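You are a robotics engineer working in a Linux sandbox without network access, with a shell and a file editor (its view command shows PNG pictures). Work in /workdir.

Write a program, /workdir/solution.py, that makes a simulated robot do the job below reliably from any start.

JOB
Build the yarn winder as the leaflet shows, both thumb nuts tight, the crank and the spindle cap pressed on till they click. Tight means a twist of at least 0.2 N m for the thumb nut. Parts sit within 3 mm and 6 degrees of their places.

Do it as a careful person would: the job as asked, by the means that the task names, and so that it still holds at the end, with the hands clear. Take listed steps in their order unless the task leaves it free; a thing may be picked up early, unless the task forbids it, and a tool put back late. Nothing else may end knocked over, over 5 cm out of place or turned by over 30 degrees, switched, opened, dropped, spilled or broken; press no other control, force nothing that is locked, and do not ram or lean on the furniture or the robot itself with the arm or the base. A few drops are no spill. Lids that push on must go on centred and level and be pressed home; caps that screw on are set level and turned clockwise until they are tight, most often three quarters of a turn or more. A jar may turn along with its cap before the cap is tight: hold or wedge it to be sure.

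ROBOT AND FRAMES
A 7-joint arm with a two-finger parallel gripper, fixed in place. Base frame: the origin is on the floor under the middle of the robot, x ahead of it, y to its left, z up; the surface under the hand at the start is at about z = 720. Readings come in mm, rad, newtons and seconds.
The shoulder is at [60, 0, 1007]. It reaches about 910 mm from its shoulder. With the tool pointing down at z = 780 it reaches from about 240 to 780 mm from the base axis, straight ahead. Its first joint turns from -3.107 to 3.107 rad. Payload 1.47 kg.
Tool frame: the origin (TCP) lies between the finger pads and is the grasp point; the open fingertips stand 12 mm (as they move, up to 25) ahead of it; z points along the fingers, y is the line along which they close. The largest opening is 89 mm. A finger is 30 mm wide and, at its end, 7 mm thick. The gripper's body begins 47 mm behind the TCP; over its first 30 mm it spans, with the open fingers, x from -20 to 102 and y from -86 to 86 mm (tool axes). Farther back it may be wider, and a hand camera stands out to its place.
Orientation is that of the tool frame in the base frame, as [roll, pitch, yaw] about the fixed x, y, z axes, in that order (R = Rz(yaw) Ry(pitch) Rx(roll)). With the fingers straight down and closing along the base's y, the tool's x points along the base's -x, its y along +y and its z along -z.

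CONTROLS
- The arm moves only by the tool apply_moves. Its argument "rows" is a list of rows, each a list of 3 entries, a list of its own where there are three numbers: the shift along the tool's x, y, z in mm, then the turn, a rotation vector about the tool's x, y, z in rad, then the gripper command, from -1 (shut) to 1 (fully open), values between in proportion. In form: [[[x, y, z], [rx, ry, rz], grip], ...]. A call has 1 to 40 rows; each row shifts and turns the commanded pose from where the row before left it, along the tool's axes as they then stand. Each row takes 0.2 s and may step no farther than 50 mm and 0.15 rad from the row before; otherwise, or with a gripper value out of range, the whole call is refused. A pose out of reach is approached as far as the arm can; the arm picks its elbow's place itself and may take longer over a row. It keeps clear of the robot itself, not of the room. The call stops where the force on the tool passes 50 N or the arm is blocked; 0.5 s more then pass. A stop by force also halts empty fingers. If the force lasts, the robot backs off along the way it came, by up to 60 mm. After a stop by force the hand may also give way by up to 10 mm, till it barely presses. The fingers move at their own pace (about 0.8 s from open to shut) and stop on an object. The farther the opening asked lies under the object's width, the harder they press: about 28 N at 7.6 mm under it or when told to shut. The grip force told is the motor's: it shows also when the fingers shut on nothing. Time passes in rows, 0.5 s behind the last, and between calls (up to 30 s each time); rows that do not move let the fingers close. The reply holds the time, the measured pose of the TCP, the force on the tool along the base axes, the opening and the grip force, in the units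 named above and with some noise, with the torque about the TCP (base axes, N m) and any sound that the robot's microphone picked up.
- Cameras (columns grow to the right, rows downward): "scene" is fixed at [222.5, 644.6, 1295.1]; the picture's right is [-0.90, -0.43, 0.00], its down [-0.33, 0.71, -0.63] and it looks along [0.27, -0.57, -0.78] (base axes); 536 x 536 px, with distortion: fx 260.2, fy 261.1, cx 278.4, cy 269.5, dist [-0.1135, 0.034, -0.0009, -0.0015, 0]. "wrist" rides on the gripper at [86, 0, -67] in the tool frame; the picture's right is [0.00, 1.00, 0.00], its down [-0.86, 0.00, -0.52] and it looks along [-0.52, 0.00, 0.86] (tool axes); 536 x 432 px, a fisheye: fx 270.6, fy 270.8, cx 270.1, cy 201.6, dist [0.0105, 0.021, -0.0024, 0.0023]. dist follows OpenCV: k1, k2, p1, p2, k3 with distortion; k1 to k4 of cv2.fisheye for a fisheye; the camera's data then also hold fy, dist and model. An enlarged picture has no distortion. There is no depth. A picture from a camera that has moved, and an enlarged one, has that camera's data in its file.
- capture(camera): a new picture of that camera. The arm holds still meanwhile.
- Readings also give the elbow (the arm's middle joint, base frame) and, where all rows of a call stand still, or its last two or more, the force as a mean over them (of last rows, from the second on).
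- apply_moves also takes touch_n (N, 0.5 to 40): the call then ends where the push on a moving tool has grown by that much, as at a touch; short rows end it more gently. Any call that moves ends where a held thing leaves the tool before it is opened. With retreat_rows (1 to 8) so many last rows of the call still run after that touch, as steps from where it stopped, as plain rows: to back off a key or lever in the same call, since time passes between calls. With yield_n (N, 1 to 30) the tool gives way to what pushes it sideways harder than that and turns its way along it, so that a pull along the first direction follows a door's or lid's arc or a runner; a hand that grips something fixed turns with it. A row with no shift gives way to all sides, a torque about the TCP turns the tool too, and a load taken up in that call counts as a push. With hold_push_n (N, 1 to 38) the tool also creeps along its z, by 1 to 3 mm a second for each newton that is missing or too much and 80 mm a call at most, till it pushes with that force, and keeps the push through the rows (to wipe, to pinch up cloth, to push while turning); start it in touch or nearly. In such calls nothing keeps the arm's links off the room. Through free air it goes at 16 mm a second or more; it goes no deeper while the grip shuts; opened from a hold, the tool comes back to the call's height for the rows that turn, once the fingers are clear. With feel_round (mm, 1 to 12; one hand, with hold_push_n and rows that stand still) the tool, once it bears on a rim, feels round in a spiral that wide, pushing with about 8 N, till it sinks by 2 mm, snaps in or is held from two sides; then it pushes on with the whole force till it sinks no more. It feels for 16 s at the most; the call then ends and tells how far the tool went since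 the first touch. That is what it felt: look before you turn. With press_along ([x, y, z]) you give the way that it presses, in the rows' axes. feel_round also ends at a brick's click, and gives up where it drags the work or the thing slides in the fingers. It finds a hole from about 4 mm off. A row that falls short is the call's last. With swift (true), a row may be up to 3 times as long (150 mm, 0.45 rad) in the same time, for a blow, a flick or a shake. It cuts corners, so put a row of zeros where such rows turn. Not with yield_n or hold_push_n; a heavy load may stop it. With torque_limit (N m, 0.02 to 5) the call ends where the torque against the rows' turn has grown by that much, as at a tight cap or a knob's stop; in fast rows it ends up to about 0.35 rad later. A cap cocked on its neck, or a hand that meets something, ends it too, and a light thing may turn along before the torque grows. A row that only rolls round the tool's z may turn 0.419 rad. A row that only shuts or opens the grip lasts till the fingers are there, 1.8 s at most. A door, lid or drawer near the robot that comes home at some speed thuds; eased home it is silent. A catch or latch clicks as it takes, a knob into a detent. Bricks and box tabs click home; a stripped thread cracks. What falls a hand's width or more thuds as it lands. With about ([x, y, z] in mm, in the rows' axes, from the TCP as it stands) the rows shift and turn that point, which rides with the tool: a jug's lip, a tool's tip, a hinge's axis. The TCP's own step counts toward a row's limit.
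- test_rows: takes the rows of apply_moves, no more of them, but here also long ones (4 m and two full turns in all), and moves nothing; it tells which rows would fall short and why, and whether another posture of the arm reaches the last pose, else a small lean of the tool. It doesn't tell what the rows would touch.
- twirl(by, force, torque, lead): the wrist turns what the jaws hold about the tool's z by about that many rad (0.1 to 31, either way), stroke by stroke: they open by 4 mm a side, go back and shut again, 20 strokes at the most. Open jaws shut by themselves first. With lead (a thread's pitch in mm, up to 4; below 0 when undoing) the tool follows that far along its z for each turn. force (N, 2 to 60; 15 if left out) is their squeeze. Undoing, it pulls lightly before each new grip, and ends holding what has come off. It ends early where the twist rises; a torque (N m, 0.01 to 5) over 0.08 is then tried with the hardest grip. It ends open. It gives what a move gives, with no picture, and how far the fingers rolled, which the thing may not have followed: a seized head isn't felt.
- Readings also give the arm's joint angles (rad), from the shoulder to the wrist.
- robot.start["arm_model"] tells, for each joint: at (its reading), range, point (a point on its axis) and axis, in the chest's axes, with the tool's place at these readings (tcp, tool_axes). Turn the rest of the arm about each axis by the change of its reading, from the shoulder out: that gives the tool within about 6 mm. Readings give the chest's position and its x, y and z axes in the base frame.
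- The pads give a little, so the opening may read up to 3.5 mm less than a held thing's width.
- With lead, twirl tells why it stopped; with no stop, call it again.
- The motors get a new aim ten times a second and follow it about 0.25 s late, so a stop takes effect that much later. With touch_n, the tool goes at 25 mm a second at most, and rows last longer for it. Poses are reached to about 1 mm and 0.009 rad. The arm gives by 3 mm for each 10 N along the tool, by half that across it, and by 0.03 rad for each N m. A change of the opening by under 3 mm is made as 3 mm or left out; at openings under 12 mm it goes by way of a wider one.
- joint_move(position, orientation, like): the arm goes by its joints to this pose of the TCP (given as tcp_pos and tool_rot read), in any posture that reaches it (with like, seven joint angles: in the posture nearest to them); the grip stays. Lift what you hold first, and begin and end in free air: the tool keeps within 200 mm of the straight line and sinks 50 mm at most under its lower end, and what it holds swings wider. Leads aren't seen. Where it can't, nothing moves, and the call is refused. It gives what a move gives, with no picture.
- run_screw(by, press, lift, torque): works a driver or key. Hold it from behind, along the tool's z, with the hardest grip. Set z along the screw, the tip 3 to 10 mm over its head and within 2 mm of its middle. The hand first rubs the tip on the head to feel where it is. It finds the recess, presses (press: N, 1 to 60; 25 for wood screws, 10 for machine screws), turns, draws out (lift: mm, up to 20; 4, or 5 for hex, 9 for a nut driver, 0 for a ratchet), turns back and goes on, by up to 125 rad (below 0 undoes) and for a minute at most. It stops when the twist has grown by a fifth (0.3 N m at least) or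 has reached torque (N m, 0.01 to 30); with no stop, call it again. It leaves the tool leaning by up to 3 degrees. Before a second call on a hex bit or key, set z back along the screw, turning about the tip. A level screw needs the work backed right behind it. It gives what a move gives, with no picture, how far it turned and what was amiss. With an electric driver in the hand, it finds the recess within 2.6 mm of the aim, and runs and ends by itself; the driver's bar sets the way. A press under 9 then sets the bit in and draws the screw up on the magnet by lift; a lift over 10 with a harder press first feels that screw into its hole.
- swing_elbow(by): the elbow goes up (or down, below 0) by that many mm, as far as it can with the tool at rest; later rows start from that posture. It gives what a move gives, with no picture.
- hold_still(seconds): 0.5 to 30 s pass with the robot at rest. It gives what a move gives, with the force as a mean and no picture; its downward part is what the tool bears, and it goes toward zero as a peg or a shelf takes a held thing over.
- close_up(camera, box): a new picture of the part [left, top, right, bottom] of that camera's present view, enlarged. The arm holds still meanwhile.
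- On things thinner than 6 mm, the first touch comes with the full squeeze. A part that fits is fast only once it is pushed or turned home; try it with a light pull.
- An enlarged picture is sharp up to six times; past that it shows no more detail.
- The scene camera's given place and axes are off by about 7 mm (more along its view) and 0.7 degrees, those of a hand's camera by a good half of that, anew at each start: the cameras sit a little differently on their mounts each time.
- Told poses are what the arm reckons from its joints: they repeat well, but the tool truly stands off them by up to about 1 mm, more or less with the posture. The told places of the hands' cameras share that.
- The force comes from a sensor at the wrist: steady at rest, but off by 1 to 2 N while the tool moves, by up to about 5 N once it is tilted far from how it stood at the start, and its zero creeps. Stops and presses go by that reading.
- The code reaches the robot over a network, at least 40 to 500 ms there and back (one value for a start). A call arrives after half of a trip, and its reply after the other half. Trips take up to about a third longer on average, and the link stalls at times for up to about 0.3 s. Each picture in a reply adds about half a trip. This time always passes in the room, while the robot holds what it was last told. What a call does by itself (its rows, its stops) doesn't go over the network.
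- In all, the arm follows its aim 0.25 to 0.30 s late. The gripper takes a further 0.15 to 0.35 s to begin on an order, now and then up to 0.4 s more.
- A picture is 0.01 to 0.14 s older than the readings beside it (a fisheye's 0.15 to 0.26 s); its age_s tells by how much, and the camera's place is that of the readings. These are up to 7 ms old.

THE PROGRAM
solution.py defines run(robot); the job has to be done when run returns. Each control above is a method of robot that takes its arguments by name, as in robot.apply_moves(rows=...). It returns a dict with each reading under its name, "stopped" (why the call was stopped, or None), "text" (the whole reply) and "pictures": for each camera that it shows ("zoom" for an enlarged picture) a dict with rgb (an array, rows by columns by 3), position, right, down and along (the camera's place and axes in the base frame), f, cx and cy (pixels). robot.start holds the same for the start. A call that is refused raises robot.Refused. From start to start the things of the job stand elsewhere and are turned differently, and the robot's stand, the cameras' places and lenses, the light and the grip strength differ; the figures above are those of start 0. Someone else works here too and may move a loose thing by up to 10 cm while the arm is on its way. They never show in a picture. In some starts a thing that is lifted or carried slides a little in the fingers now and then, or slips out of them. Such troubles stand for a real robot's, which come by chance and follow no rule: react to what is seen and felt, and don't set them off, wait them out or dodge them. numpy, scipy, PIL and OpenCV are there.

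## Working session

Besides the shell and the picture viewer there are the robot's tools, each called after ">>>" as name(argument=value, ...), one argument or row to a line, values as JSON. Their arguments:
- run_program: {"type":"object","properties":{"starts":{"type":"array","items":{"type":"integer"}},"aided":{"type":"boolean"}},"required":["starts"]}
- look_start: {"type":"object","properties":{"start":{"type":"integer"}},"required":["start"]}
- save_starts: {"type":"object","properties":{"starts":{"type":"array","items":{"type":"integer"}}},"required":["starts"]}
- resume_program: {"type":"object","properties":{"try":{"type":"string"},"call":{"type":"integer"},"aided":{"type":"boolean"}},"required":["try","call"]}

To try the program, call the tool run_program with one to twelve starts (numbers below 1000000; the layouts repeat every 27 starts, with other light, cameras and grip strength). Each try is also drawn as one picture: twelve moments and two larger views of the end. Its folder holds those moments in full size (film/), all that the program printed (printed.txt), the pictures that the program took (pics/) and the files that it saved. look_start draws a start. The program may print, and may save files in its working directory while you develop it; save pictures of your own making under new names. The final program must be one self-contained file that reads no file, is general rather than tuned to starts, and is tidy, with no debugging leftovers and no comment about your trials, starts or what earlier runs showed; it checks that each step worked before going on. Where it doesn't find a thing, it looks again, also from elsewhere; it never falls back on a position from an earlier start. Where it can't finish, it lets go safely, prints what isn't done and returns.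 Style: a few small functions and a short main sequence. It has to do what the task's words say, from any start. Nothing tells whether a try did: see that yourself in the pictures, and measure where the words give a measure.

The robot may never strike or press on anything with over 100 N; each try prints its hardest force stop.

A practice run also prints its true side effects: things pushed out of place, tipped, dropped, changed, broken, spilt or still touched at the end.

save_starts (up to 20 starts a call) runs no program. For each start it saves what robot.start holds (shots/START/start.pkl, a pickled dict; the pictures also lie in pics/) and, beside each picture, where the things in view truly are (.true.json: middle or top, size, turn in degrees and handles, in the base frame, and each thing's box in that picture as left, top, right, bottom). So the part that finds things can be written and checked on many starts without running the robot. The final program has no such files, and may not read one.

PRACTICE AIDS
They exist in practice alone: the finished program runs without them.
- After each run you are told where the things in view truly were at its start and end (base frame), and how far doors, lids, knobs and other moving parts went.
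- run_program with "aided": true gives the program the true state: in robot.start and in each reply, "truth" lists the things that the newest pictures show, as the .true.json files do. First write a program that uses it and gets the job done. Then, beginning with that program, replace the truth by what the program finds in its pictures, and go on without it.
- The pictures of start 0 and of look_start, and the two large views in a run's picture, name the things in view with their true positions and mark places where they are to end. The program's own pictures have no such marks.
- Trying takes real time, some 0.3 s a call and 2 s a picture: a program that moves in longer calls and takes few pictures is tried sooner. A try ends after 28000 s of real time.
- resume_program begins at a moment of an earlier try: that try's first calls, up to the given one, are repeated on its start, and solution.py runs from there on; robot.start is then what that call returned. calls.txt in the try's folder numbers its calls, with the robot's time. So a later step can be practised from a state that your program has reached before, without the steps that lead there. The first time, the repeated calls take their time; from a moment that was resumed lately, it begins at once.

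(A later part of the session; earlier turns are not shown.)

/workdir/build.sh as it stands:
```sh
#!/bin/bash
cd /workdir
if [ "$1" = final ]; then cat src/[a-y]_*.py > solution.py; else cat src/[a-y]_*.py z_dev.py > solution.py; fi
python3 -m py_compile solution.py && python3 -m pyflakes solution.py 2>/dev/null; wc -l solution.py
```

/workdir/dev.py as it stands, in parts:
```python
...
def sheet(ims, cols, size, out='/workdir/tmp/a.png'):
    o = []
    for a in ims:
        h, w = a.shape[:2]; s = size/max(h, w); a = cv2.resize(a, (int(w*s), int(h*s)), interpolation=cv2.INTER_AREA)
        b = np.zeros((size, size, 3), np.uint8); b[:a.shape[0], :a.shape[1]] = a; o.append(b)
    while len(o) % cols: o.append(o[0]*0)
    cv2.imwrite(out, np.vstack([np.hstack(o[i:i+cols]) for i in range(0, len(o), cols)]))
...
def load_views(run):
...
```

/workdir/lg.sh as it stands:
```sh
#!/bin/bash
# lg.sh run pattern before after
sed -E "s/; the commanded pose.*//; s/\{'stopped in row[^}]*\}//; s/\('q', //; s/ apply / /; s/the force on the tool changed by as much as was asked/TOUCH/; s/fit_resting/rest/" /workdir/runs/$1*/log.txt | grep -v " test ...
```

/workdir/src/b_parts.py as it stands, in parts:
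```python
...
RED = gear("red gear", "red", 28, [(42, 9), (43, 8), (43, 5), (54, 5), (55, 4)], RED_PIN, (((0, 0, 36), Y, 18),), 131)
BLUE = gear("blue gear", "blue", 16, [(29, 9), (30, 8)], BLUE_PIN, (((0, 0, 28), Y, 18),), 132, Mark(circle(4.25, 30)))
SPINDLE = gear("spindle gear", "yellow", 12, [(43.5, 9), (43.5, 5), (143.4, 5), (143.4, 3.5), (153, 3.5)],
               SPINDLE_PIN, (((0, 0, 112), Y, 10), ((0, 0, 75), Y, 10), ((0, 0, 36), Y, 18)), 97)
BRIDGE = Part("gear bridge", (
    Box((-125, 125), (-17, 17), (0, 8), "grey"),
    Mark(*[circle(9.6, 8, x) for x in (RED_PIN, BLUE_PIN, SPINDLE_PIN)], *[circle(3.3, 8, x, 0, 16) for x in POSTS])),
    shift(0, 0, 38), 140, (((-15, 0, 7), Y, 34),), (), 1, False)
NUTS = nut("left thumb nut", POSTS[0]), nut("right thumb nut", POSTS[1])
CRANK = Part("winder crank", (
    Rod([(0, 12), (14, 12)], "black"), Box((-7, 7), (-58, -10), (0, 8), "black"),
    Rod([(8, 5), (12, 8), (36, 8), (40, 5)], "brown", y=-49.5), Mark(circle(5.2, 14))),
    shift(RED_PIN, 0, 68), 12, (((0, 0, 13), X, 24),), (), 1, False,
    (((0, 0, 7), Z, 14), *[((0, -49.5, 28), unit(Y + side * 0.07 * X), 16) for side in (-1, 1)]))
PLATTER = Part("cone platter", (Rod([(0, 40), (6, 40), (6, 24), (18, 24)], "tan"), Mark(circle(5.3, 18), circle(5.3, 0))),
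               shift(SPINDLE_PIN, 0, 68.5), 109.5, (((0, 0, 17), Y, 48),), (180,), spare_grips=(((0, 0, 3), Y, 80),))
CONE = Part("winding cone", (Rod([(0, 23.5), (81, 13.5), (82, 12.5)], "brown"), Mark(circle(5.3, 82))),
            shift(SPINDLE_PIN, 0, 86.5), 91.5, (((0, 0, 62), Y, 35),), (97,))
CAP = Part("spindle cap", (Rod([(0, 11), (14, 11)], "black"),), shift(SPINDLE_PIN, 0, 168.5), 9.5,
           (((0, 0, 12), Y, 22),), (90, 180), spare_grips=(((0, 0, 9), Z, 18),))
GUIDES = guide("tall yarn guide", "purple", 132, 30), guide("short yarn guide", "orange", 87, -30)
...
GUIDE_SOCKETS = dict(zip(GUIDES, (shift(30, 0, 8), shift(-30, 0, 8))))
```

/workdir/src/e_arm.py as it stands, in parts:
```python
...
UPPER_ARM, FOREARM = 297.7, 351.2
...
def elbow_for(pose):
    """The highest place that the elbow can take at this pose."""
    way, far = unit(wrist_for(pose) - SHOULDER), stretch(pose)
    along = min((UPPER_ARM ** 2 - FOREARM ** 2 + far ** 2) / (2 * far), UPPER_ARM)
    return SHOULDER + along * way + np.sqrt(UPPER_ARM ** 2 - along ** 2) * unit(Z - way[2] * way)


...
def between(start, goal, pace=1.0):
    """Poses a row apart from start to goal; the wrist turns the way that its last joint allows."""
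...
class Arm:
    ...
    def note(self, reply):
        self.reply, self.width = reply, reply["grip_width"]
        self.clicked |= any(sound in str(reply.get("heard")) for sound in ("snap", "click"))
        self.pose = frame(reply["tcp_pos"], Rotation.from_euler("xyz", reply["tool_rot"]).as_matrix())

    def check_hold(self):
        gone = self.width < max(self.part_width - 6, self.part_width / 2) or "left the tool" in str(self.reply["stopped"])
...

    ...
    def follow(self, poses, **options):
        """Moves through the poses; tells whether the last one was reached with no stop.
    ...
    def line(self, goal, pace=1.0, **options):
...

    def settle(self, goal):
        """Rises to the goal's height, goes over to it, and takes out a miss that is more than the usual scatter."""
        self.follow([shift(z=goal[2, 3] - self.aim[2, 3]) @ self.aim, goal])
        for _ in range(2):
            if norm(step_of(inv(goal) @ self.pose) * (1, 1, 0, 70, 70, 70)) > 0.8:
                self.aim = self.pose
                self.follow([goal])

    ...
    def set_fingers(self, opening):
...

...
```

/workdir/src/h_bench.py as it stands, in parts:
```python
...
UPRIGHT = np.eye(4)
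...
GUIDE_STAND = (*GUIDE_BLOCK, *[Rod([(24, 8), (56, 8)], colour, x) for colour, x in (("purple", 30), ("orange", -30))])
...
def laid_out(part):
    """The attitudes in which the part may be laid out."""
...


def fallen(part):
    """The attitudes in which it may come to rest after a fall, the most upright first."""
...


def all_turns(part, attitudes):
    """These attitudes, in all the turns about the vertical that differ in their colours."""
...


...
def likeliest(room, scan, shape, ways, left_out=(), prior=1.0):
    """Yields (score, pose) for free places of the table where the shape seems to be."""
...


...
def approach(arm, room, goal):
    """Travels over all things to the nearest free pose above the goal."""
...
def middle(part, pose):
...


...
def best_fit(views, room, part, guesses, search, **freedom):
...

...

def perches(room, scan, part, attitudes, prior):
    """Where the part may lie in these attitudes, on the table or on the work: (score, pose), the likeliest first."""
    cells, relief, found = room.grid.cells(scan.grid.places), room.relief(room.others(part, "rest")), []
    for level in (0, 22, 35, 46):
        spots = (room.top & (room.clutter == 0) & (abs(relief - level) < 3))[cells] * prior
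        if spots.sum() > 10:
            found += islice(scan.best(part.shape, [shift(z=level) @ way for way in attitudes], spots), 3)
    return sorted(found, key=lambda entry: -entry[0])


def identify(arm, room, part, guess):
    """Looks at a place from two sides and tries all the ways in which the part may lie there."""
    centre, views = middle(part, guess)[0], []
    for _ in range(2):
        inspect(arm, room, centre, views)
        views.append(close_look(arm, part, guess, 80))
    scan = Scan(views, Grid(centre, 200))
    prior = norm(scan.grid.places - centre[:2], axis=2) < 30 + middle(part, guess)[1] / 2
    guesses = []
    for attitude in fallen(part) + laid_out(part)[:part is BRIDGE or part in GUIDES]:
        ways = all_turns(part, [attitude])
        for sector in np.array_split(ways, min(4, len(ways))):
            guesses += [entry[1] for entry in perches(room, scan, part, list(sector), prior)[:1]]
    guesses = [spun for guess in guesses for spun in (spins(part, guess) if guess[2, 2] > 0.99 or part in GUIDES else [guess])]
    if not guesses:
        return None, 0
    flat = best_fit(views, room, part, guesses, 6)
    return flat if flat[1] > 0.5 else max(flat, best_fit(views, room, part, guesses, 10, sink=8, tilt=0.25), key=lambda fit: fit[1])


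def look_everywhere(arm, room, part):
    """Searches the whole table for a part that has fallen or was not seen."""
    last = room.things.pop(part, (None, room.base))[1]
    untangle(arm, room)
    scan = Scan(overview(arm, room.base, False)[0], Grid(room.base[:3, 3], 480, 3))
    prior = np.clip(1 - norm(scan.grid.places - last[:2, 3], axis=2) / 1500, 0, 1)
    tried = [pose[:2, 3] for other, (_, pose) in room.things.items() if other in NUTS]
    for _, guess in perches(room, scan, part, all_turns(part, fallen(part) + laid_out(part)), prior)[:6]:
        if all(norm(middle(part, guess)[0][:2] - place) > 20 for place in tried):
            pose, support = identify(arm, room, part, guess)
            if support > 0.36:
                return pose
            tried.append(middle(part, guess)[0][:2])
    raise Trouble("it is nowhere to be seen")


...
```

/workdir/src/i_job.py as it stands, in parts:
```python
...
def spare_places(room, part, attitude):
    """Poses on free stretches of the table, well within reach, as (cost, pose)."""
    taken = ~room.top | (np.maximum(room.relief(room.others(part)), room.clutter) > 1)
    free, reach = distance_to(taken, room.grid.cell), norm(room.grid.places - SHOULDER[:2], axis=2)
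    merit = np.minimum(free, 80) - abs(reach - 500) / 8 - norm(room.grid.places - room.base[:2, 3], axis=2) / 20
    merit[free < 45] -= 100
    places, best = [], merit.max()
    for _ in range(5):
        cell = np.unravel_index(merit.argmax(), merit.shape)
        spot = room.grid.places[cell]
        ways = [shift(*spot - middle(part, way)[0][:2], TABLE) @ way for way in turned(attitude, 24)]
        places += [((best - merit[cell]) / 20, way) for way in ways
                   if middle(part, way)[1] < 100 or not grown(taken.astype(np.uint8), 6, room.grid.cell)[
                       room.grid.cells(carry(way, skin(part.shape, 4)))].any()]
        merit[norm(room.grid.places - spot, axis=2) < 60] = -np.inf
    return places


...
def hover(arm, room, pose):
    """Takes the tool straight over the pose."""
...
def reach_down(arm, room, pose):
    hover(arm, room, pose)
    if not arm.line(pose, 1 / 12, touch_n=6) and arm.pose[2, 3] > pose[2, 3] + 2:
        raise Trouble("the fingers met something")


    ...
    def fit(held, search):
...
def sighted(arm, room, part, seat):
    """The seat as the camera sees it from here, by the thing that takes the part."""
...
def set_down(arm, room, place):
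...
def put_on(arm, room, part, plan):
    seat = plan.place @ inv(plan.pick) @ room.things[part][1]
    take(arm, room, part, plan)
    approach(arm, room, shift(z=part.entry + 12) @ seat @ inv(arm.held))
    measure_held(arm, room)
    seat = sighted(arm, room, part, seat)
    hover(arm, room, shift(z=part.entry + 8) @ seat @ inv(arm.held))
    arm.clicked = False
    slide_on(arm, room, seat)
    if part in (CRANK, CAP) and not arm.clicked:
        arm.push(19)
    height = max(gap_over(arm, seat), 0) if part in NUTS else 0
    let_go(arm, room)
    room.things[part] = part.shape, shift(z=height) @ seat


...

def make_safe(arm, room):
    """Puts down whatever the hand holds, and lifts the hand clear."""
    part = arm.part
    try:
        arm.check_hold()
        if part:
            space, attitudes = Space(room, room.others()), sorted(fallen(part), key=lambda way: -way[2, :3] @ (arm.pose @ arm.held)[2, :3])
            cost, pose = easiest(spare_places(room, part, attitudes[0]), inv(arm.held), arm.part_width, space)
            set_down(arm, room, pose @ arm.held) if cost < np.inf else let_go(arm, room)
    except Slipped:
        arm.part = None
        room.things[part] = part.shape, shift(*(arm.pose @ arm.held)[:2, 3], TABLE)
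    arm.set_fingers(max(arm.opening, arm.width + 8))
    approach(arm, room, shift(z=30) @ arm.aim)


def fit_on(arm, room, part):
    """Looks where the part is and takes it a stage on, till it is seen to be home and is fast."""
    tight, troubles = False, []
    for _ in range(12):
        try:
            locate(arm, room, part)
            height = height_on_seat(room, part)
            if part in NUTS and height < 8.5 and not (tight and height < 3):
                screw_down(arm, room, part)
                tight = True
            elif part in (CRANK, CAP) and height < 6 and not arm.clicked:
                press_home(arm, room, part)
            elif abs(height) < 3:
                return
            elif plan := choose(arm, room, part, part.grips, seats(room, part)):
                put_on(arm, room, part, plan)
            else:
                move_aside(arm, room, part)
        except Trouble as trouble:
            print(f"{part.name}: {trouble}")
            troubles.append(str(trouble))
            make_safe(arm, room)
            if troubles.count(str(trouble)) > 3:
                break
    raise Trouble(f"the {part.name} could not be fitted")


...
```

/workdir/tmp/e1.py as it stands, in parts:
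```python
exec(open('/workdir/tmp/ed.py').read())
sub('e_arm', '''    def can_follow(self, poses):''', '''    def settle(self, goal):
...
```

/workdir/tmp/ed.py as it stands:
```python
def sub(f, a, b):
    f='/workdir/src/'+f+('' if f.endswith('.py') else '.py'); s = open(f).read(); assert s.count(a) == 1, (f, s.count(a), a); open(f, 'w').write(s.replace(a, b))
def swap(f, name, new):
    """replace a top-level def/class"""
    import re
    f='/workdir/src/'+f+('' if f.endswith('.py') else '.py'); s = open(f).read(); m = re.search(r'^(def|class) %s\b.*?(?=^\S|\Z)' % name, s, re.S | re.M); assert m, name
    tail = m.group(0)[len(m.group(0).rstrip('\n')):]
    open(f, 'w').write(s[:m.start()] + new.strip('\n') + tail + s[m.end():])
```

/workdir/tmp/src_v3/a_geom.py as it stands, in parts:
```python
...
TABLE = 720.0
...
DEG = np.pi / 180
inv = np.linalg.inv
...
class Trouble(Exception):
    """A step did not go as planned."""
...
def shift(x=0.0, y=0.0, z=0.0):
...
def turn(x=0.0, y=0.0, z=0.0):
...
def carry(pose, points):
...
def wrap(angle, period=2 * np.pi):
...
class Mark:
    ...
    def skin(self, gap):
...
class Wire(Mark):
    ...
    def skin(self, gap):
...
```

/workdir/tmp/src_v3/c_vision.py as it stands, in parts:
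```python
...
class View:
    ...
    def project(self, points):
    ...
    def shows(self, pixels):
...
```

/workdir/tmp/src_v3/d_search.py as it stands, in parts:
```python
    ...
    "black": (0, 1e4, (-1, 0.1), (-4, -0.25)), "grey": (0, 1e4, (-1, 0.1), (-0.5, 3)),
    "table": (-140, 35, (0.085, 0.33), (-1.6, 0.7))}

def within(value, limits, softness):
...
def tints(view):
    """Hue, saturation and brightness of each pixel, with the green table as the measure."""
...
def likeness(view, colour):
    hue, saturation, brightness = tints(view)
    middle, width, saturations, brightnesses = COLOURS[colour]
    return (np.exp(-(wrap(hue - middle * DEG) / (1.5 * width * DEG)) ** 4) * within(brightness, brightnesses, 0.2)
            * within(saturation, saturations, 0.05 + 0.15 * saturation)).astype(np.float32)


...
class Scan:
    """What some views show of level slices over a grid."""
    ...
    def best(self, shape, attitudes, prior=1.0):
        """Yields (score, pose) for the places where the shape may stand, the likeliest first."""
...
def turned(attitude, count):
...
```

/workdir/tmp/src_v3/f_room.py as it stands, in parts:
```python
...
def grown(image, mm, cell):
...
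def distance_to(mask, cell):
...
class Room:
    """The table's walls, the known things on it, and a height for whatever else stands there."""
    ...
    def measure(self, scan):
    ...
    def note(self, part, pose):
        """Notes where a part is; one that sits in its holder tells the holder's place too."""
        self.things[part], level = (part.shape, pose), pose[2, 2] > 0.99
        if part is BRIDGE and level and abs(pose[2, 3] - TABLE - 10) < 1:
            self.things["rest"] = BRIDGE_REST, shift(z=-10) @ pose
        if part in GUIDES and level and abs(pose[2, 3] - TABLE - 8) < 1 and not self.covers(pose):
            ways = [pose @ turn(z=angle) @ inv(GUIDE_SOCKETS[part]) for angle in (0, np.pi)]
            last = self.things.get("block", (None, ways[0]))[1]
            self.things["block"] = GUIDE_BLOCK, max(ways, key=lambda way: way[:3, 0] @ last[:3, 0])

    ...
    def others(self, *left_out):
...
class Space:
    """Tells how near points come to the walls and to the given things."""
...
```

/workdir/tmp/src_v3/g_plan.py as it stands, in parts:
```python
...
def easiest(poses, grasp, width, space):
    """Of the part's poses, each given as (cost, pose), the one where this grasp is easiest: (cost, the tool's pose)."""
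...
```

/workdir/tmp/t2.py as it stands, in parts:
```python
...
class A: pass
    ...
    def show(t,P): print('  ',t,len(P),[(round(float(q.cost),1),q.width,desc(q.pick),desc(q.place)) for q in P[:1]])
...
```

```bash
cd /workdir && cat > show.sh <<'EOF'
#!/bin/bash
# show.sh run from-pattern [lines] [width]
sed -n "/$2/,\$p" /workdir/runs/$1*/log.txt | grep -v " test " | sed -E "s/; the commanded pose[^{]*//; s/, 'stopped in row[^}]*\}//; s/\{'stopped in row[^}]*\}//; s/\('q', .*//; s/ apply / /; s/'press_along': \[[^]]*\]//; s/the force on the tool changed by as much as was asked/TOUCH/; s/ T \[[^]]*\]//" | head -${3:-40} | cut -c1-${4:-170}
EOF
chmod +x show.sh; for s in 1 2 4 5; do grep -hE "^(PLAN|AT|GAP|PEAK|IDENT|SWEEP)" runs/021_start$s/log.txt | grep -vE "^AT.* inf" | cut -c1-130 | tr '\n' ';' | sed 's/thumb nut/nut/g; s/  */ /g'; echo; ./lg.sh 021_start$s "." 0 0 200 | tail -9 | cut -c1-170; echo; done
```

```text
PLAN red gear ('3.2', 18, '(223.2 439.2 763.0 h74.1 l0.0)', '(476.4 464.0 788.5 h44.9 l0.0)');GAP red gear [ 0. -0.21 -0.45];AT red gear -0.1 [-49.45 -0.1 24.94] tilt 0;PLAN blue gear ('5.0', 18, '(543.5 527.0 759.8 h43.0 l10.0)', '(521.7 415.7 785.4 h33.9 l10.0)');GAP blue gear [-0.13 0.12 -0.5 ];AT blue gear -0.2 [16.67 -0.19 24.76] tilt 0;PLAN spindle gear ('3.1', 10, '(635.5 451.3 838.8 h50.7 l10.0)', '(552.7 385.9 864.3 h44.0 l10.0)');GAP spindle gear [-0.14 0.27 0.01];AT spindle gear -1.0 [58.98 -0.04 23.96] tilt 0;PLAN gear bridge ('7.6', 34, '(344.6 322.6 754.4 h139.6 l0.0)', '(496.2 444.2 782.9 h134.9 l0.0)');GAP gear bridge [0.09 0.8 0.05];AT gear bridge 0.2 [ 0.16 0.22 38.21] tilt 0;PLAN left nut ('6.6', 26, '(390.5 663.8 749.6 h60.0 l10.0)', '(432.4 503.8 796.1 h59.9 l10.0)');GAP left nut [-0.1 -0.06 6.54];AT left nut 5.5 [-110.05 -0.47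 51.54] tilt 0;SWEEP 24 (433.6 506.2 794.8 h122.3 l0.0) (433.6 506.2 794.8 h-9.5 l0.0);PEAK 0.21;PEAK 0.30;AT left nut -0.0 [-110.07 -0.16 45.97] tilt 0;PLAN right nut ('6.5', 26, '(682.0 282.3 746.3 h105.0 l0.0)', '(592.5 339.2 792.9 h104.9 l0.0)');
  fit43 put_on base [ 0.27  0.11 -0.03] sup 0.76 [511.98 428.72 720.52]
  #328 approach<hover 3  t687 (594.0 338.4 860.7 h104.9 l0.1) F [-0.1, -0.5, -0.4] T [0.06, -0.02, 0.01] w 25.6   [0.4, 0.7, 0.2, 1.4, -0.2, 1.1, -1.2], 1205)
  #329 hover<put_on 1  t688 (593.7 338.6 859.9 h104.9 l0.1) F [-0.1, -0.5, -0.3] T [0.07, -0.01, 0.01] w 25.6   
  #330 let_go<make_safe 1  t691 (593.7 338.6 860.0 h104.9 l0.1) F [-0.2, -0.6, 0.1] T [0.08, -0.03, 0.01] w 40.4   
  #331 approach<let_go 1  t692 (594.4 339.0 894.5 h104.9 l0.1) F [-0.2, -0.4, 0.1] T [0.07, -0.04, 0.01] w 40.4   [0.4, 0.6, 0.3, 1.4, -0.2, 1.2, -1.2], 1212)
  #332 approach<let_go 2  t693 (594.0 339.0 893.7 h104.9 l0.1) F [-0.2, -0.5, 0.1] T [0.06, -0.04, 0.01] w 40.4   [0.4, 0.6, 0.3, 1.4, -0.2, 1.2, -1.2], 1211)
  #333 make_safe<run 1  t695 (594.0 339.0 893.8 h104.9 l0.1) F [-0.3, -0.5, 0.1] T [0.07, -0.05, 0.0] w 48.4   
  #334 approach<make_safe 2  t696 (593.5 339.1 924.8 h104.9 l0.3) F [-0.8, -0.4, 0.3] T [0.07, -0.1, 0.02] w 48.4   [0.4, 0.6, 0.3, 1.3, -0.2, 1.2, -1.2], 1217)
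  #335 approach<run 4  t698 (594.2 338.3 1004.1 h104.9 l0.4) F [-0.1, -0.4, 0.1] T [0.06, -0.02, 0.01] w 48.4   [0.4, 0.6, 0.3, 1.1, -0.1, 1.4, -1.2], 1218)

PLAN red gear ('2.9', 18, '(247.0 542.0 763.1 h68.9 l0.0)', '(407.0 470.0 787.9 h83.5 l0.0)');GAP red gear [-0.27 0.03 0.1 ];AT red gear -0.1 [-50.09 0.11 24.94] tilt 0;PLAN blue gear ('5.0', 18, '(367.4 644.1 759.8 h53.4 l10.0)', '(452.1 414.2 784.7 h55.6 l10.0)');GAP blue gear [ 1.41 1.03 23.11];GAP blue gear [-1.1 -0.82 22.02];GAP blue gear [ 2.07 0.76 23.49];GAP blue gear [-1.02 -0.15 21.98];AT blue gear -0.4 [16.34 0.07 24.57] tilt 0;PLAN spindle gear ('2.2', 10, '(661.0 150.4 838.9 h17.8 l-0.0)', '(483.4 385.8 863.8 h41.4 l-0.0)');GAP spindle gear [-0.28 0.31 0.06];AT spindle gear -0.1 [59.09 0.01 24.89] tilt 0;PLAN gear bridge ('7.3', 34, '(211.1 356.6 754.4 h139.2 l0.0)', '(426.0 443.3 782.3 h135.0 l0.0)');GAP gear bridge [-0.27 -0.44 0.05];AT gear bridge -0.4 [-0.45 -0.07 37.55] tilt 0;PLAN left nut ('3.9', 26, '(511.1 509.9 746.3 h90.0 l-0.0)', '(363.8 505.5 792.3 h60.0 l0.0)');GAP left nut [-0.06 0.23 6.2 ];AT left nut 5.6 [-109.65 -0.33 51.6 ] tilt 0;SWEEP 24 (363.8 505.0 794.8 h127.7 l0.0) (363.8 505.0 794.8 h-4.1 l0.0);PEAK 0.36;AT left nut -0.3 [-109.92 -0.21 45.74] tilt 0;IDENT right nut [204.54 715.7 720. ] (array([219.83, 724.02, 732.23]), np.float64(-0.007094810163198269)) 0.26648774600712;IDENT right nut [ 66.54 670.7 732.77] (array([ 60.93, 677.73, 732.77]), np.float64(2.300382327920638e-12)) 0.25438401297605;IDENT right nut [492.54 388.7 778.77] (array([478.4 , 391.57, 768.01]), np.float64(-0.23758662880109985)) 0.326350482610555;IDENT right nut [171.54 562.7 732.77] (array([164.68, 574.98, 719.76]), np.float64(0.9971037300608553)) 0.7560277030360504;PLAN right nut ('11.0', 26, '(169.0 570.9 748.3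 h119.9 l-2.6)', '(521.1 343.1 794.3 h105.0 l0.0)');GAP right nut [ 0.75 -0.44 1.06];
  #370 hover<set_down 1  t788 (224.2 478.4 767.4 h75.3 l-2.4) F [-0.7, -0.4, -0.8] T [0.05, -0.09, 0.0] w 25.2   
  #371 lower<set_down 14 {'touch_n': 4} t791 (224.5 477.9 748.5 h75.3 l-2.4) F [-0.9, -0.4, 0.2] T [0.06, -0.11, 0.0] w 25.2 stopped in row 14: TOUCH
GAP right thumb nut [ 0.75 -0.44  1.06]
  #372 let_go<set_down 1  t793 (224.4 477.9 748.5 h75.3 l-2.4) F [-0.7, -0.4, 0.0] T [0.06, -0.1, 0.0] w 40.5   
  #373 approach<let_go 1  t794 (224.6 478.0 780.1 h75.3 l-2.3) F [-0.7, -0.9, -0.6] T [0.12, -0.1, 0.0] w 40.5   [0.6, 0.5, 0.7, 2.0, -0.5, 0.8, 0.3], 1238)
  #374 approach<let_go 2  t795 (224.3 478.2 780.9 h75.3 l-2.4) F [-0.7, -0.6, -0.4] T [0.08, -0.1, 0.0] w 40.5   [0.6, 0.5, 0.7, 2.0, -0.5, 0.8, 0.3], 1239)
  #375 make_safe<run 1  t796 (224.2 478.2 780.8 h75.3 l-2.4) F [-0.7, -0.7, -0.5] T [0.09, -0.11, 0.0] w 48.5   
  #376 approach<make_safe 2  t798 (224.4 478.0 810.2 h75.3 l-2.4) F [-0.6, -0.5, -0.4] T [0.08, -0.09, -0.01] w 48.5   [0.6, 0.5, 0.7, 2.0, -0.4, 0.8, 0.2], 1250)
  #377 approach<run 4  t799 (224.0 478.5 891.3 h75.3 l-2.4) F [-0.6, -0.7, -0.4] T [0.1, -0.08, 0.0] w 48.5   [0.5, 0.3, 0.8, 2.0, -0.3, 1.0, 0.1], 1274)

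PLAN red gear ('2.2', 18, '(273.0 407.8 763.0 h64.0 l-0.0)', '(478.2 391.5 787.7 h45.0 l-0.0)');GAP red gear [ 0.01 0.18 -0.03];AT red gear 0.3 [-50.36 0.05 25.28] tilt 0;PLAN blue gear ('3.5', 18, '(285.4 548.0 761.5 h61.6 l-0.0)', '(525.3 344.4 786.2 h34.2 l0.0)');GAP blue gear [ 0.26 0.06 -0.18];AT blue gear 0.1 [16.65 0.05 25.11] tilt 0;PLAN spindle gear ('2.2', 10, '(662.7 171.0 838.9 h9.7 l0.0)', '(555.4 314.3 863.5 h44.5 l-0.0)');GAP spindle gear [0.96 0.26 0.76];AT spindle gear -0.4 [59.01 -0.45 24.58] tilt 0;PLAN gear bridge ('7.8', 34, '(389.7 187.3 754.4 h130.3 l0.0)', '(498.0 371.7 782.1 h135.0 l-0.0)');GAP gear bridge [ 0.07 -0.12 0.34];AT gear bridge 0.5 [ 0.92 -0.31 38.48] tilt 0;PLAN left nut ('4.1', 26, '(381.5 469.2 746.4 h120.0 l-0.0)', '(435.7 433.9 792.0 h45.0 l-0.0)');GAP left nut [-0.16 -0.24 4.99];AT left nut 5.8 [-110.09 -0.02 51.85] tilt 0;SWEEP 24 (435.6 433.9 794.8 h117.9 l0.0) (435.6 433.9 794.8 h-13.9 l0.0);PEAK 0.31;AT left nut -0.4 [-110.19 0.09 45.56] tilt 0;PLAN right nut ('7.6', 26, '(672.1 328.7 746.3 h-120.0 l0.0)', '(593.2 271.6 792.0 h105.0 l-0.0)');
  fit43 put_on base [-0.38  0.28  0.01] sup 0.83 [513.15 356.43 719.67]
  #308 approach<hover 3  t649 (592.9 272.6 870.5 h104.9 l-0.3) F [0.0, 0.6, 0.0] T [-0.07, -0.02, -0.01] w 25.9   [0.1, 0.6, 0.5, 1.6, -0.3, 1.0, -1.2], 1227)
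  #309 hover<put_on 1  t650 (592.9 272.5 870.5 h104.9 l-0.3) F [0.0, 0.5, 0.0] T [-0.05, -0.01, -0.01] w 25.9   
  #310 let_go<make_safe 1  t652 (593.0 272.4 870.5 h105.1 l-0.3) F [0.0, 0.7, 0.1] T [-0.07, -0.01, -0.01] w 40.2   
  #311 approach<let_go 1  t653 (592.2 271.9 903.2 h105.1 l-0.3) F [0.2, 0.4, 0.1] T [-0.04, 0.02, -0.01] w 40.9   [0.1, 0.5, 0.5, 1.6, -0.3, 1.1, -1.2], 1235)
  #312 approach<let_go 2  t654 (592.7 272.6 903.9 h105.1 l-0.3) F [0.1, 0.4, 0.3] T [-0.03, 0.01, -0.01] w 40.9   [0.1, 0.5, 0.5, 1.6, -0.3, 1.1, -1.2], 1235)
  #313 make_safe<run 1  t655 (592.7 272.6 903.9 h105.1 l-0.3) F [0.0, 0.2, 0.2] T [0.0, 0.0, -0.01] w 48.6   
  #314 approach<make_safe 2  t657 (592.3 272.4 933.7 h105.2 l-0.2) F [0.1, 0.4, 0.4] T [-0.03, 0.01, -0.01] w 48.6   [0.1, 0.5, 0.5, 1.5, -0.3, 1.2, -1.2], 1240)
  #315 approach<run 4  t658 (592.6 272.4 1014.3 h105.1 l-0.3) F [0.1, 0.8, 0.1] T [-0.09, 0.01, -0.01] w 48.6   [0.1, 0.5, 0.5, 1.3, -0.2, 1.4, -1.2], 1245)

PLAN red gear ('2.2', 18, '(167.4 609.7 763.0 h86.3 l-0.0)', '(335.2 463.4 788.1 h45.0 l0.0)');GAP red gear [-0.12 0.05 0.08];AT red gear -0.1 [-49.93 0.48 24.89] tilt 0;PLAN blue gear ('3.8', 18, '(202.0 477.7 758.0 h33.5 l0.0)', '(386.2 410.5 783.1 h123.8 l-0.0)');GAP blue gear [ 0.5 -0.08 -0.11];AT blue gear -0.4 [16.35 0.05 24.58] tilt 0;PLAN spindle gear ('2.3', 10, '(621.8 336.8 838.9 h3.9 l-0.0)', '(412.4 386.2 864.0 h45.0 l0.0)');GAP spindle gear [ 0.43 -0.14 0.05];AT spindle gear -0.9 [59.21 0.23 24.08] tilt 0;PLAN gear bridge ('7.3', 34, '(192.9 352.3 754.5 h147.2 l-0.0)', '(355.0 443.6 782.5 h135.0 l-0.0)');GAP gear bridge [ 0.7 1.06 17.06];GAP gear bridge [0.04 0.05 0.07];AT gear bridge -0.3 [ 0.4 -0.91 37.71] tilt 0;PLAN left nut ('3.9', 26, '(407.7 573.2 746.3 h90.0 l-0.0)', '(292.8 505.8 792.5 h60.0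 l-0.0)');GAP left nut [ 0.16 -0.06 6.51];AT left nut 5.9 [-110.14 -0.05 51.91] tilt 0;SWEEP 24 (292.6 505.9 794.8 h134.1 l0.0) (292.6 505.9 794.8 h2.3 l0.0);PEAK 0.27;PEAK 0.30;AT left nut -0.1 [-110.09 -0.07 45.89] tilt 0;PLAN right nut ('6.6', 26, '(172.9 251.9 746.3 h60.0 l0.0)', '(450.2 343.5 792.5 h105.0 l-0.0)');
  fit43 put_on base [ 0.12 -0.31  0.11] sup 0.78 [370.67 427.75 720.22]
  #331 approach<hover 3  t628 (450.8 343.5 869.5 h104.9 l-0.1) F [-0.7, 0.4, 0.8] T [-0.07, -0.1, 0.0] w 25.3   [0.7, 0.3, -0.0, 2.0, 0.0, 0.9, -1.1], 1274)
  #332 hover<put_on 1  t629 (450.8 343.5 869.5 h104.9 l-0.1) F [-0.6, 0.6, 0.9] T [-0.11, -0.09, 0.01] w 25.3   
  #333 let_go<make_safe 1  t631 (450.8 343.5 869.6 h105.1 l-0.1) F [-0.6, 0.6, 1.1] T [-0.1, -0.09, 0.0] w 40.5   
  #334 approach<let_go 1  t632 (451.0 342.2 902.4 h105.1 l-0.1) F [-1.1, 0.6, 0.8] T [-0.1, -0.17, 0.01] w 40.5   [0.7, 0.2, 0.0, 1.9, -0.0, 1.0, -1.1], 1280)
  #335 approach<let_go 2  t633 (451.0 342.6 902.5 h105.1 l-0.1) F [-0.6, 0.6, 1.0] T [-0.09, -0.08, 0.01] w 40.5   [0.7, 0.2, 0.0, 1.9, -0.0, 1.0, -1.1], 1280)
  #336 make_safe<run 1  t634 (451.2 343.8 902.4 h105.1 l-0.1) F [-0.5, 0.6, 1.1] T [-0.1, -0.07, 0.0] w 48.5   
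  #337 approach<make_safe 2  t635 (450.9 343.2 932.0 h105.1 l-0.1) F [-0.8, 0.7, 0.9] T [-0.12, -0.11, 0.01] w 48.1   [0.7, 0.2, 0.0, 1.9, -0.0, 1.1, -1.1], 1284)
  #338 approach<run 4  t637 (451.1 343.7 1013.4 h105.1 l-0.1) F [-0.7, 0.3, 1.4] T [-0.06, -0.11, 0.0] w 48.5   [0.7, 0.1, 0.0, 1.7, -0.0, 1.3, -1.1], 1289)
```

```bash
cd /workdir && ./show.sh 021_start2 "HELD blue" 30 190; grep STOCK runs/021_start2/log.txt
```

```text
HELD blue gear [ -3.43  -0.34   5.     1.37 -25.47  -5.04]
  fit18 put_on base [-0.41 -0.39  0.02] sup 0.73 [441.13 427.3  719.93]
  #85 approach<hover 1  t146 (453.1 415.4 834.5 h55.4 l10.2) F [-0.4, -0.1, -0.1] w 17.5   
  #86 approach<hover 2  t147 (453.9 416.3 833.8 h55.4 l11.5) F [-0.6, 0.7, 0.4] w 17.5   
  #87 hover<put_on 1  t148 (454.1 416.1 833.6 h55.4 l11.7) F [-0.3, -0.1, -0.2] w 17.5   
  #88 settle<slide_on 2  t149 (453.7 416.2 816.5 h55.4 l11.7) F [-0.5, -0.1, 0.0] w 17.5   
  #89 lower<slide_on 16 {'touch_n': 7} t152 (454.6 416.9 813.3 h55.4 l11.7) F [-0.4, 0.0, 0.8] w 17.5 stopped in row 9: TOUCH 
GAP blue gear [ 1.41  1.03 23.11]
  #90 settle<slide_on 2  t153 (453.4 415.5 816.0 h55.4 l11.0) F [-0.5, 0.0, 0.1] w 17.5   
  #91 lower<slide_on 16 {'touch_n': 7} t156 (452.6 415.2 812.2 h55.5 l11.0) F [-0.5, -0.1, -0.2] w 17.5 stopped in row 9: TOUCH 
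GAP blue gear [-1.1  -0.82 22.02]
  fit19 measure_held blue gear [ 0.19 -0.01 -0.18  0.61 -4.27 -5.46] sup 0.56 [452.2  414.69 767.49]
HELD blue gear [  0.9   -0.    -0.11   1.08 -21.14  -9.81]
  #94 settle<slide_on 2  t159 (453.4 415.0 815.5 h54.6 l12.9) F [-0.8, -0.1, -0.2] w 17.5   
  #95 lower<slide_on 16 {'touch_n': 7} t162 (454.5 415.8 813.3 h54.6 l13.0) F [-0.6, 0.1, 0.5] w 17.5 stopped in row 8: TOUCH 
GAP blue gear [ 2.07  0.76 23.49]
  #96 settle<slide_on 2  t163 (451.5 414.3 816.0 h54.5 l12.5) F [-0.5, 0.0, -0.2] w 17.5   
  #97 settle<slide_on 1  t164 (451.3 414.9 816.5 h54.6 l12.7) F [-0.5, -0.2, 0.0] w 17.5   
  #98 lower<slide_on 17 {'touch_n': 7} t166 (451.5 414.7 811.8 h54.6 l12.7) F [-0.4, -0.4, 0.0] w 17.2 stopped in row 9: TOUCH 
GAP blue gear [-1.02 -0.15 21.98]
  #99 slide_on<put_on 10 {'hold_push_n': 10, , 'feel_round': 3} t185 (451.7 414.5 788.0 h55.7 l13.5) F [-1.9, -7.8, 8.7] w 17.2  {'the tool went since the first touch': [0.0, -0.2, -0.3]} 
  #100 let_go<put_on 1  t188 (451.3 414.4 788.0 h55.8 l13.5) F [-0.5, -0.3, 0.0] w 31.5   
  #101 approach<let_go 1  t189 (450.0 414.8 816.2 h54.7 l13.5) F [-0.6, -0.3, 0.0] w 31.5   
  #102 approach<let_go 2  t190 (451.5 415.3 819.8 h55.3 l13.5) F [-0.6, -0.2, 0.2] w 31.5   
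  #103 approach<inspect 1  t191 (451.7 415.7 821.5 h55.3 l13.5) F [-0.5, -0.2, 0.2] w 31.5   
  #104 approach<inspect 5  t193 (461.0 425.8 930.1 h46.4 l13.9) F [-0.7, -0.2, 0.2] w 31.5   
  #107 approach<inspect 14  t198 (491.5 380.6 922.8 h-43.6 l-0.1) F [-0.2, 0.2, 0.7] w 31.5   
  fit20 best_fit blue gear [-0.    0.    0.    0.    0.    0.03] sup 0.83 [453.14 416.19 744.48]
AT blue gear -0.4 [16.34  0.07 24.57] tilt 0
  #110 approach<inspect 8  t204 (638.2 173.4 965.6 h-45.7 l27.9) F [-0.2, 0.4, 0.3] w 31.5   
STOCK {'base': [442.0, 428.0], 'tall yarn guide': [504.0, 166.0], 'block': [482.0, 146.0], 'short yarn guide': [459.0, 126.0], 'red gear': [246.0, 534.0], 'blue gear': [368.0, 652.0], 'cone platter': [376.0, 350.0], 'winding cone': [656.0, 300.0], 'spindle gear': [660.0, 152.0], 'gear bridge': [228.0, 340.0], 'rest': [228.0, 340.0], 'winder crank': [498.0, 236.0], 'left thumb nut': [512.0, 510.0], 'right thumb nut': [206.0, 718.0], 'spindle cap': [606.0, 260.0]}
```

```bash
cd /workdir && cat > tmp/t3.py <<'EOF'
exec(open('/workdir/dev.py').read())
import re
def room_of(run):
    V = load_views(run); wide = [v for v in V if v.who == 'overview' and v.fisheye][:3]
    m = V[-1].pose; mount = inv(V[-1].told) @ V[-1].pose
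    for v in wide: v.pose = v.told @ mount
    l = [x for x in open(glob.glob(f'/workdir/runs/{run}*/log.txt')[0]) if x.startswith('CAL')][-1]
    b = np.array(re.findall(r'-?\d+\.?\d*', l)[:6], float)
    room = Room(shift(*b[:3]) @ turn(z=b[5]*DEG))
    return room, wide, V
if __name__ == '__main__':
  for run in sys.argv[1:]:
    room, wide, V = room_of(run)
    scan = Scan(wide, room.grid); room.measure(scan)
    for _, pose in islice(likeliest(room, scan, GUIDE_STAND, turned(UPRIGHT, 60)), 1):
        room.note(GUIDES[0], pose @ GUIDE_SOCKETS[GUIDES[0]]); room.note(GUIDES[1], pose @ GUIDE_SOCKETS[GUIDES[1]])
    print(run)
    for part in (RED, BLUE, PLATTER, CONE, SPINDLE, BRIDGE, CRANK, *NUTS, CAP):
        c = list(islice(likeliest(room, scan, part.shape, all_turns(part, laid_out(part))), 3))
        print('  ', part.name, [('%.2f' % s, p[:2, 3].round().tolist()) for s, p in c])
        if c: room.note(part, c[0][1])
    sheet([v.rgb[:, :, ::-1] for v in wide], 3, 536)
EOF
python3 tmp/t3.py 021_start1 021_start4 021_start5 021_start2 | grep -E "start|nut|cap|crank"
```

```text
021_start1
   winder crank [('0.72', [450.0, 355.0]), ('0.45', [482.0, 369.0]), ('0.44', [466.0, 273.0])]
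   left thumb nut [('0.98', [392.0, 667.0]), ('0.93', [680.0, 293.0]), ('0.68', [278.0, 719.0])]
   right thumb nut [('0.93', [680.0, 293.0]), ('0.68', [278.0, 719.0]), ('0.36', [120.0, 665.0])]
   spindle cap [('0.85', [516.0, 269.0]), ('0.49', [922.0, 629.0]), ('0.42', [268.0, 279.0])]
021_start4
   winder crank [('0.79', [718.0, 198.0]), ('0.44', [676.0, 292.0]), ('0.43', [720.0, 308.0])]
   left thumb nut [('0.95', [382.0, 470.0]), ('0.95', [670.0, 322.0]), ('0.71', [278.0, 646.0])]
   right thumb nut [('0.95', [670.0, 322.0]), ('0.71', [278.0, 646.0]), ('0.51', [120.0, 592.0])]
   spindle cap [('0.72', [380.0, 364.0]), ('0.43', [678.0, 34.0]), ('0.40', [438.0, 42.0])]
021_start5
   winder crank [('0.74', [461.0, 450.0]), ('0.48', [555.0, 454.0]), ('0.48', [555.0, 392.0])]
   left thumb nut [('0.98', [409.0, 574.0]), ('0.97', [175.0, 258.0]), ('0.73', [135.0, 718.0])]
   right thumb nut [('0.97', [175.0, 258.0]), ('0.73', [135.0, 718.0]), ('0.53', [-23.0, 664.0])]
   spindle cap [('0.84', [273.0, 180.0]), ('0.46', [333.0, 78.0]), ('0.40', [489.0, 80.0])]
021_start2
   winder crank [('0.76', [498.0, 236.0]), ('0.57', [606.0, 254.0]), ('0.51', [430.0, 180.0])]
   left thumb nut [('0.98', [512.0, 510.0]), ('0.73', [206.0, 718.0]), ('0.56', [170.0, 574.0])]
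   right thumb nut [('0.73', [206.0, 718.0]), ('0.56', [170.0, 574.0]), ('0.49', [50.0, 664.0])]
   spindle cap [('0.87', [604.0, 260.0]), ('0.57', [392.0, 84.0]), ('0.56', [210.0, 266.0])]
```

View /workdir/tmp/a.png

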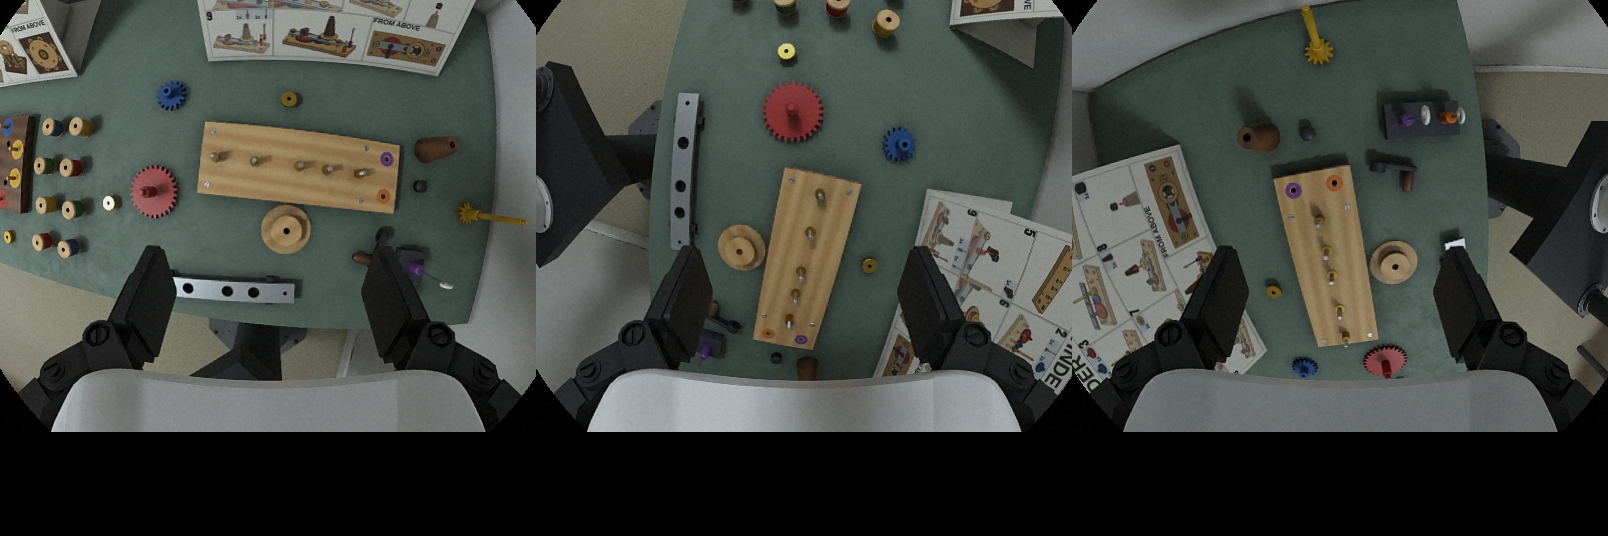

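```bash
cd /workdir && cat > tmp/t4.py <<'EOF'
exec(open('/workdir/tmp/t3.py').read().split("if __name__")[0])
room, wide, V = room_of('021_start2')
for name, P in (('nut', (165+7,576,734)), ('nut', (165-7,576,734)), ('nut2', (512+7,510,734)), ('bobbin top', (206+8,722,756)), ('bobbin', (206,718,734)), ('base', (441,400,742)), ('bridge',(228+5,343+5,738))):
    for v in wide:
        u = v.project(np.array([P], float))
        if v.shows(u)[0]:
            h, s, b = (t[int(u[0,1]+.5), int(u[0,0]+.5)] for t in tints(v)); print(name, 'h %.0f s %.2f b %.2f' % (h/DEG, s, b), v.rgb[int(u[0,1]+.5), int(u[0,0]+.5)])
EOF
python3 tmp/t4.py
```

```text
nut h -66 s 0.10 b 1.12 [240 242 229]
nut h -82 s 0.62 b 1.09 [208 201 110]
nut h -68 s 0.04 b 0.49 [ 98 103 101]
nut h -59 s 0.07 b 1.14 [236 240 236]
nut h -85 s 0.49 b 1.09 [205 207 127]
nut h -82 s 0.04 b 0.54 [109 115 113]
nut2 h -74 s 0.98 b 0.37 [108  85  31]
nut2 h -74 s 0.95 b 0.27 [91 71 26]
nut2 h -75 s 1.02 b 0.54 [105  84  28]
bobbin top h -59 s 0.35 b 0.92 [187 163 123]
bobbin top h -61 s 0.36 b 0.88 [167 147 110]
bobbin top h -62 s 0.04 b 0.56 [108 112 110]
bobbin h -79 s 1.20 b -0.01 [71 60 15]
bobbin h -70 s 0.70 b 0.20 [77 63 30]
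bobbin h -52 s 0.04 b 0.56 [108 111 110]
base h -63 s 0.45 b 0.72 [155 133  91]
base h -62 s 0.46 b 0.68 [138 116  79]
base h -61 s 0.38 b 0.85 [147 128  93]
bridge h 144 s 0.01 b 0.73 [153 162 169]
bridge h -156 s 0.01 b 0.37 [100 106 108]
bridge h -53 s 0.12 b -0.82 [23 23 22]
```

```bash
cd /workdir && cat > tmp/e2.py <<'EOF'
exec(open('/workdir/tmp/ed.py').read())
sub('d_search', '''    "table": (-140, 35, (0.085, 0.33), (-1.6, 0.7))}''', '''    "glare": (0, 1e4, (-1, 0.22), (0.9, 4)), "table": (-140, 35, (0.085, 0.33), (-1.6, 0.7))}''')
sub('d_search', '''    return (np.exp(-(wrap(hue - middle * DEG) / (1.5 * width * DEG)) ** 4) * within(brightness, brightnesses, 0.2)
            * within(saturation, saturations, 0.05 + 0.15 * saturation)).astype(np.float32)''', '''    like = (np.exp(-(wrap(hue - middle * DEG) / (1.5 * width * DEG)) ** 4) * within(brightness, brightnesses, 0.2)
            * within(saturation, saturations, 0.05 + 0.15 * saturation)).astype(np.float32)
    return np.maximum(like, 0.85 * likeness(view, "glare")) if colour == "brass" else like''')
sub('e_arm', "along = min((UPPER_ARM ** 2 - FOREARM ** 2 + far ** 2) / (2 * far), UPPER_ARM)", "along = np.clip((UPPER_ARM ** 2 - FOREARM ** 2 + far ** 2) / (2 * far), -UPPER_ARM, UPPER_ARM)")
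sub('e_arm', '''        self.follow([shift(z=goal[2, 3] - self.aim[2, 3]) @ self.aim, goal])
''', '''        level = shift(z=goal[2, 3] - self.aim[2, 3]) @ self.aim
        self.follow([*between(self.aim, level), *between(level, goal)])
''')
sub('e_arm', '''                self.follow([goal])''', '''                self.line(goal)''')
sub('i_job', '''    seat = sighted(arm, room, part, seat)
    hover(arm, room, shift(z=part.entry + 8) @ seat @ inv(arm.held))
    arm.clicked = False
''', '''    reach_down(arm, room, shift(z=part.entry + 12) @ seat @ inv(arm.held))
    seat, arm.clicked = sighted(arm, room, part, seat), False
''')
sub('i_job', "if not arm.line(pose, 1 / 12, touch_n=6) and arm.pose[2, 3] > pose[2, 3] + 2:\n        raise Trouble(\"the fingers met something\")", "if not arm.line(pose, 1 / 9, touch_n=6) and arm.pose[2, 3] > pose[2, 3] + 2:\n        raise Trouble(\"the hand met something\")")
swap('i_job', 'make_safe', '''def make_safe(arm, room):
    """Puts down whatever the hand holds, and lifts the hand clear."""
    part = arm.part
    try:
        arm.check_hold()
        if part:
            attitude = max(fallen(part), key=lambda way: way[2, :3] @ (arm.pose @ arm.held)[2, :3])
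            places = spare_places(room, part, shift(z=4) @ attitude)
            pose = easiest(places, inv(arm.held), round(arm.part_width), Space(room, room.others()))[1]
            set_down(arm, room, shift(z=-4) @ (places[0][1] if pose is None else pose @ arm.held))
    except Slipped:
        arm.part = None
        room.things[part] = part.shape, shift(*(arm.pose @ arm.held)[:2, 3], TABLE)
    arm.set_fingers(max(arm.opening, arm.width + 8))
    approach(arm, room, shift(z=30) @ arm.aim)
''')
sub('i_job', "        except Trouble as trouble:\n            print(f\"{part.name}", "        except (Trouble, arm.robot.Refused) as trouble:\n            print(f\"{part.name}")
sub('i_job', '''    places, best = [], merit.max()
''', '''    places, best = [], merit.max()
''')
sub('i_job', '''                   if middle(part, way)[1] < 100 or not grown(taken.astype(np.uint8), 6, room.grid.cell)[
                       room.grid.cells(carry(way, skin(part.shape, 4)))].any()]''', '''                   if middle(part, way)[1] < 100 or free[room.grid.cells(carry(way, skin(part.shape, 4)))].min() > 6]''')
swap('h_bench', 'perches', '''def perches(room, scan, part, attitudes, prior):
    """Where the part may lie in these attitudes, on the table or on the work: (score, pose), the likeliest first."""
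    cells, relief, found = room.grid.cells(scan.grid.places), room.relief(room.others(part, "rest")), []
    possible = room.top & (room.clutter < (1 if part in room.handled else 46))
    for level in (0, 22, 35, 46):
        spots = (possible & (abs(relief - level) < 3))[cells] * prior
        if spots.sum() > 10:
            found += islice(scan.best(part.shape, [shift(z=level) @ way for way in attitudes], spots), 3)
    return sorted(found, key=lambda entry: -entry[0])
''')
sub('h_bench', '''    flat = best_fit(views, room, part, guesses, 6)
    return flat if flat[1] > 0.5 else max(flat, best_fit(views, room, part, guesses, 10, sink=8, tilt=0.25), key=lambda fit: fit[1])
''', '''    flat = best_fit(views, room, part, guesses, 10)
    askew = best_fit(views, room, part, [flat[0]] if flat[1] > 0.5 else guesses, 10, sink=8, tilt=0.25)
    return askew if askew[1] > flat[1] + 0.08 else flat
''')
sub('h_bench', '''    last = room.things.pop(part, (None, room.base))[1]
''', '''    last = room.things.pop(part, (None, room.base))[1] if part in room.handled else room.base
    room.things.pop(part, None)
''')
sub('h_bench', "scan.grid.places - last[:2, 3], axis=2) / 1500, 0, 1)", "scan.grid.places - last[:2, 3], axis=2) / 1200, 0, 1)")
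sub('f_room', '''        self.things[part], level = (part.shape, pose), pose[2, 2] > 0.99
''', '''        self.things[part], level = (part.shape, pose), pose[2, 2] > 0.99
        if self.clutter is not None:
            self.clutter[(distance_to(self.relief([(part.shape, pose)]) > 0, self.grid.cell) < 12) & ~self.bulky] = 0
''')
EOF
python3 tmp/e2.py && ./build.sh && python3 tmp/t3.py 021_start1 021_start4 021_start5 021_start2 | grep -E "start|left"
```

```text
1631 solution.py
021_start1
   left thumb nut [('0.98', [392.0, 667.0]), ('0.93', [680.0, 293.0]), ('0.68', [278.0, 719.0])]
021_start4
   left thumb nut [('0.95', [382.0, 470.0]), ('0.95', [670.0, 322.0]), ('0.71', [278.0, 646.0])]
021_start5
   left thumb nut [('0.98', [409.0, 574.0]), ('0.97', [175.0, 258.0]), ('0.73', [135.0, 718.0])]
021_start2
   left thumb nut [('0.98', [512.0, 510.0]), ('0.78', [166.0, 576.0]), ('0.73', [206.0, 718.0])]
```

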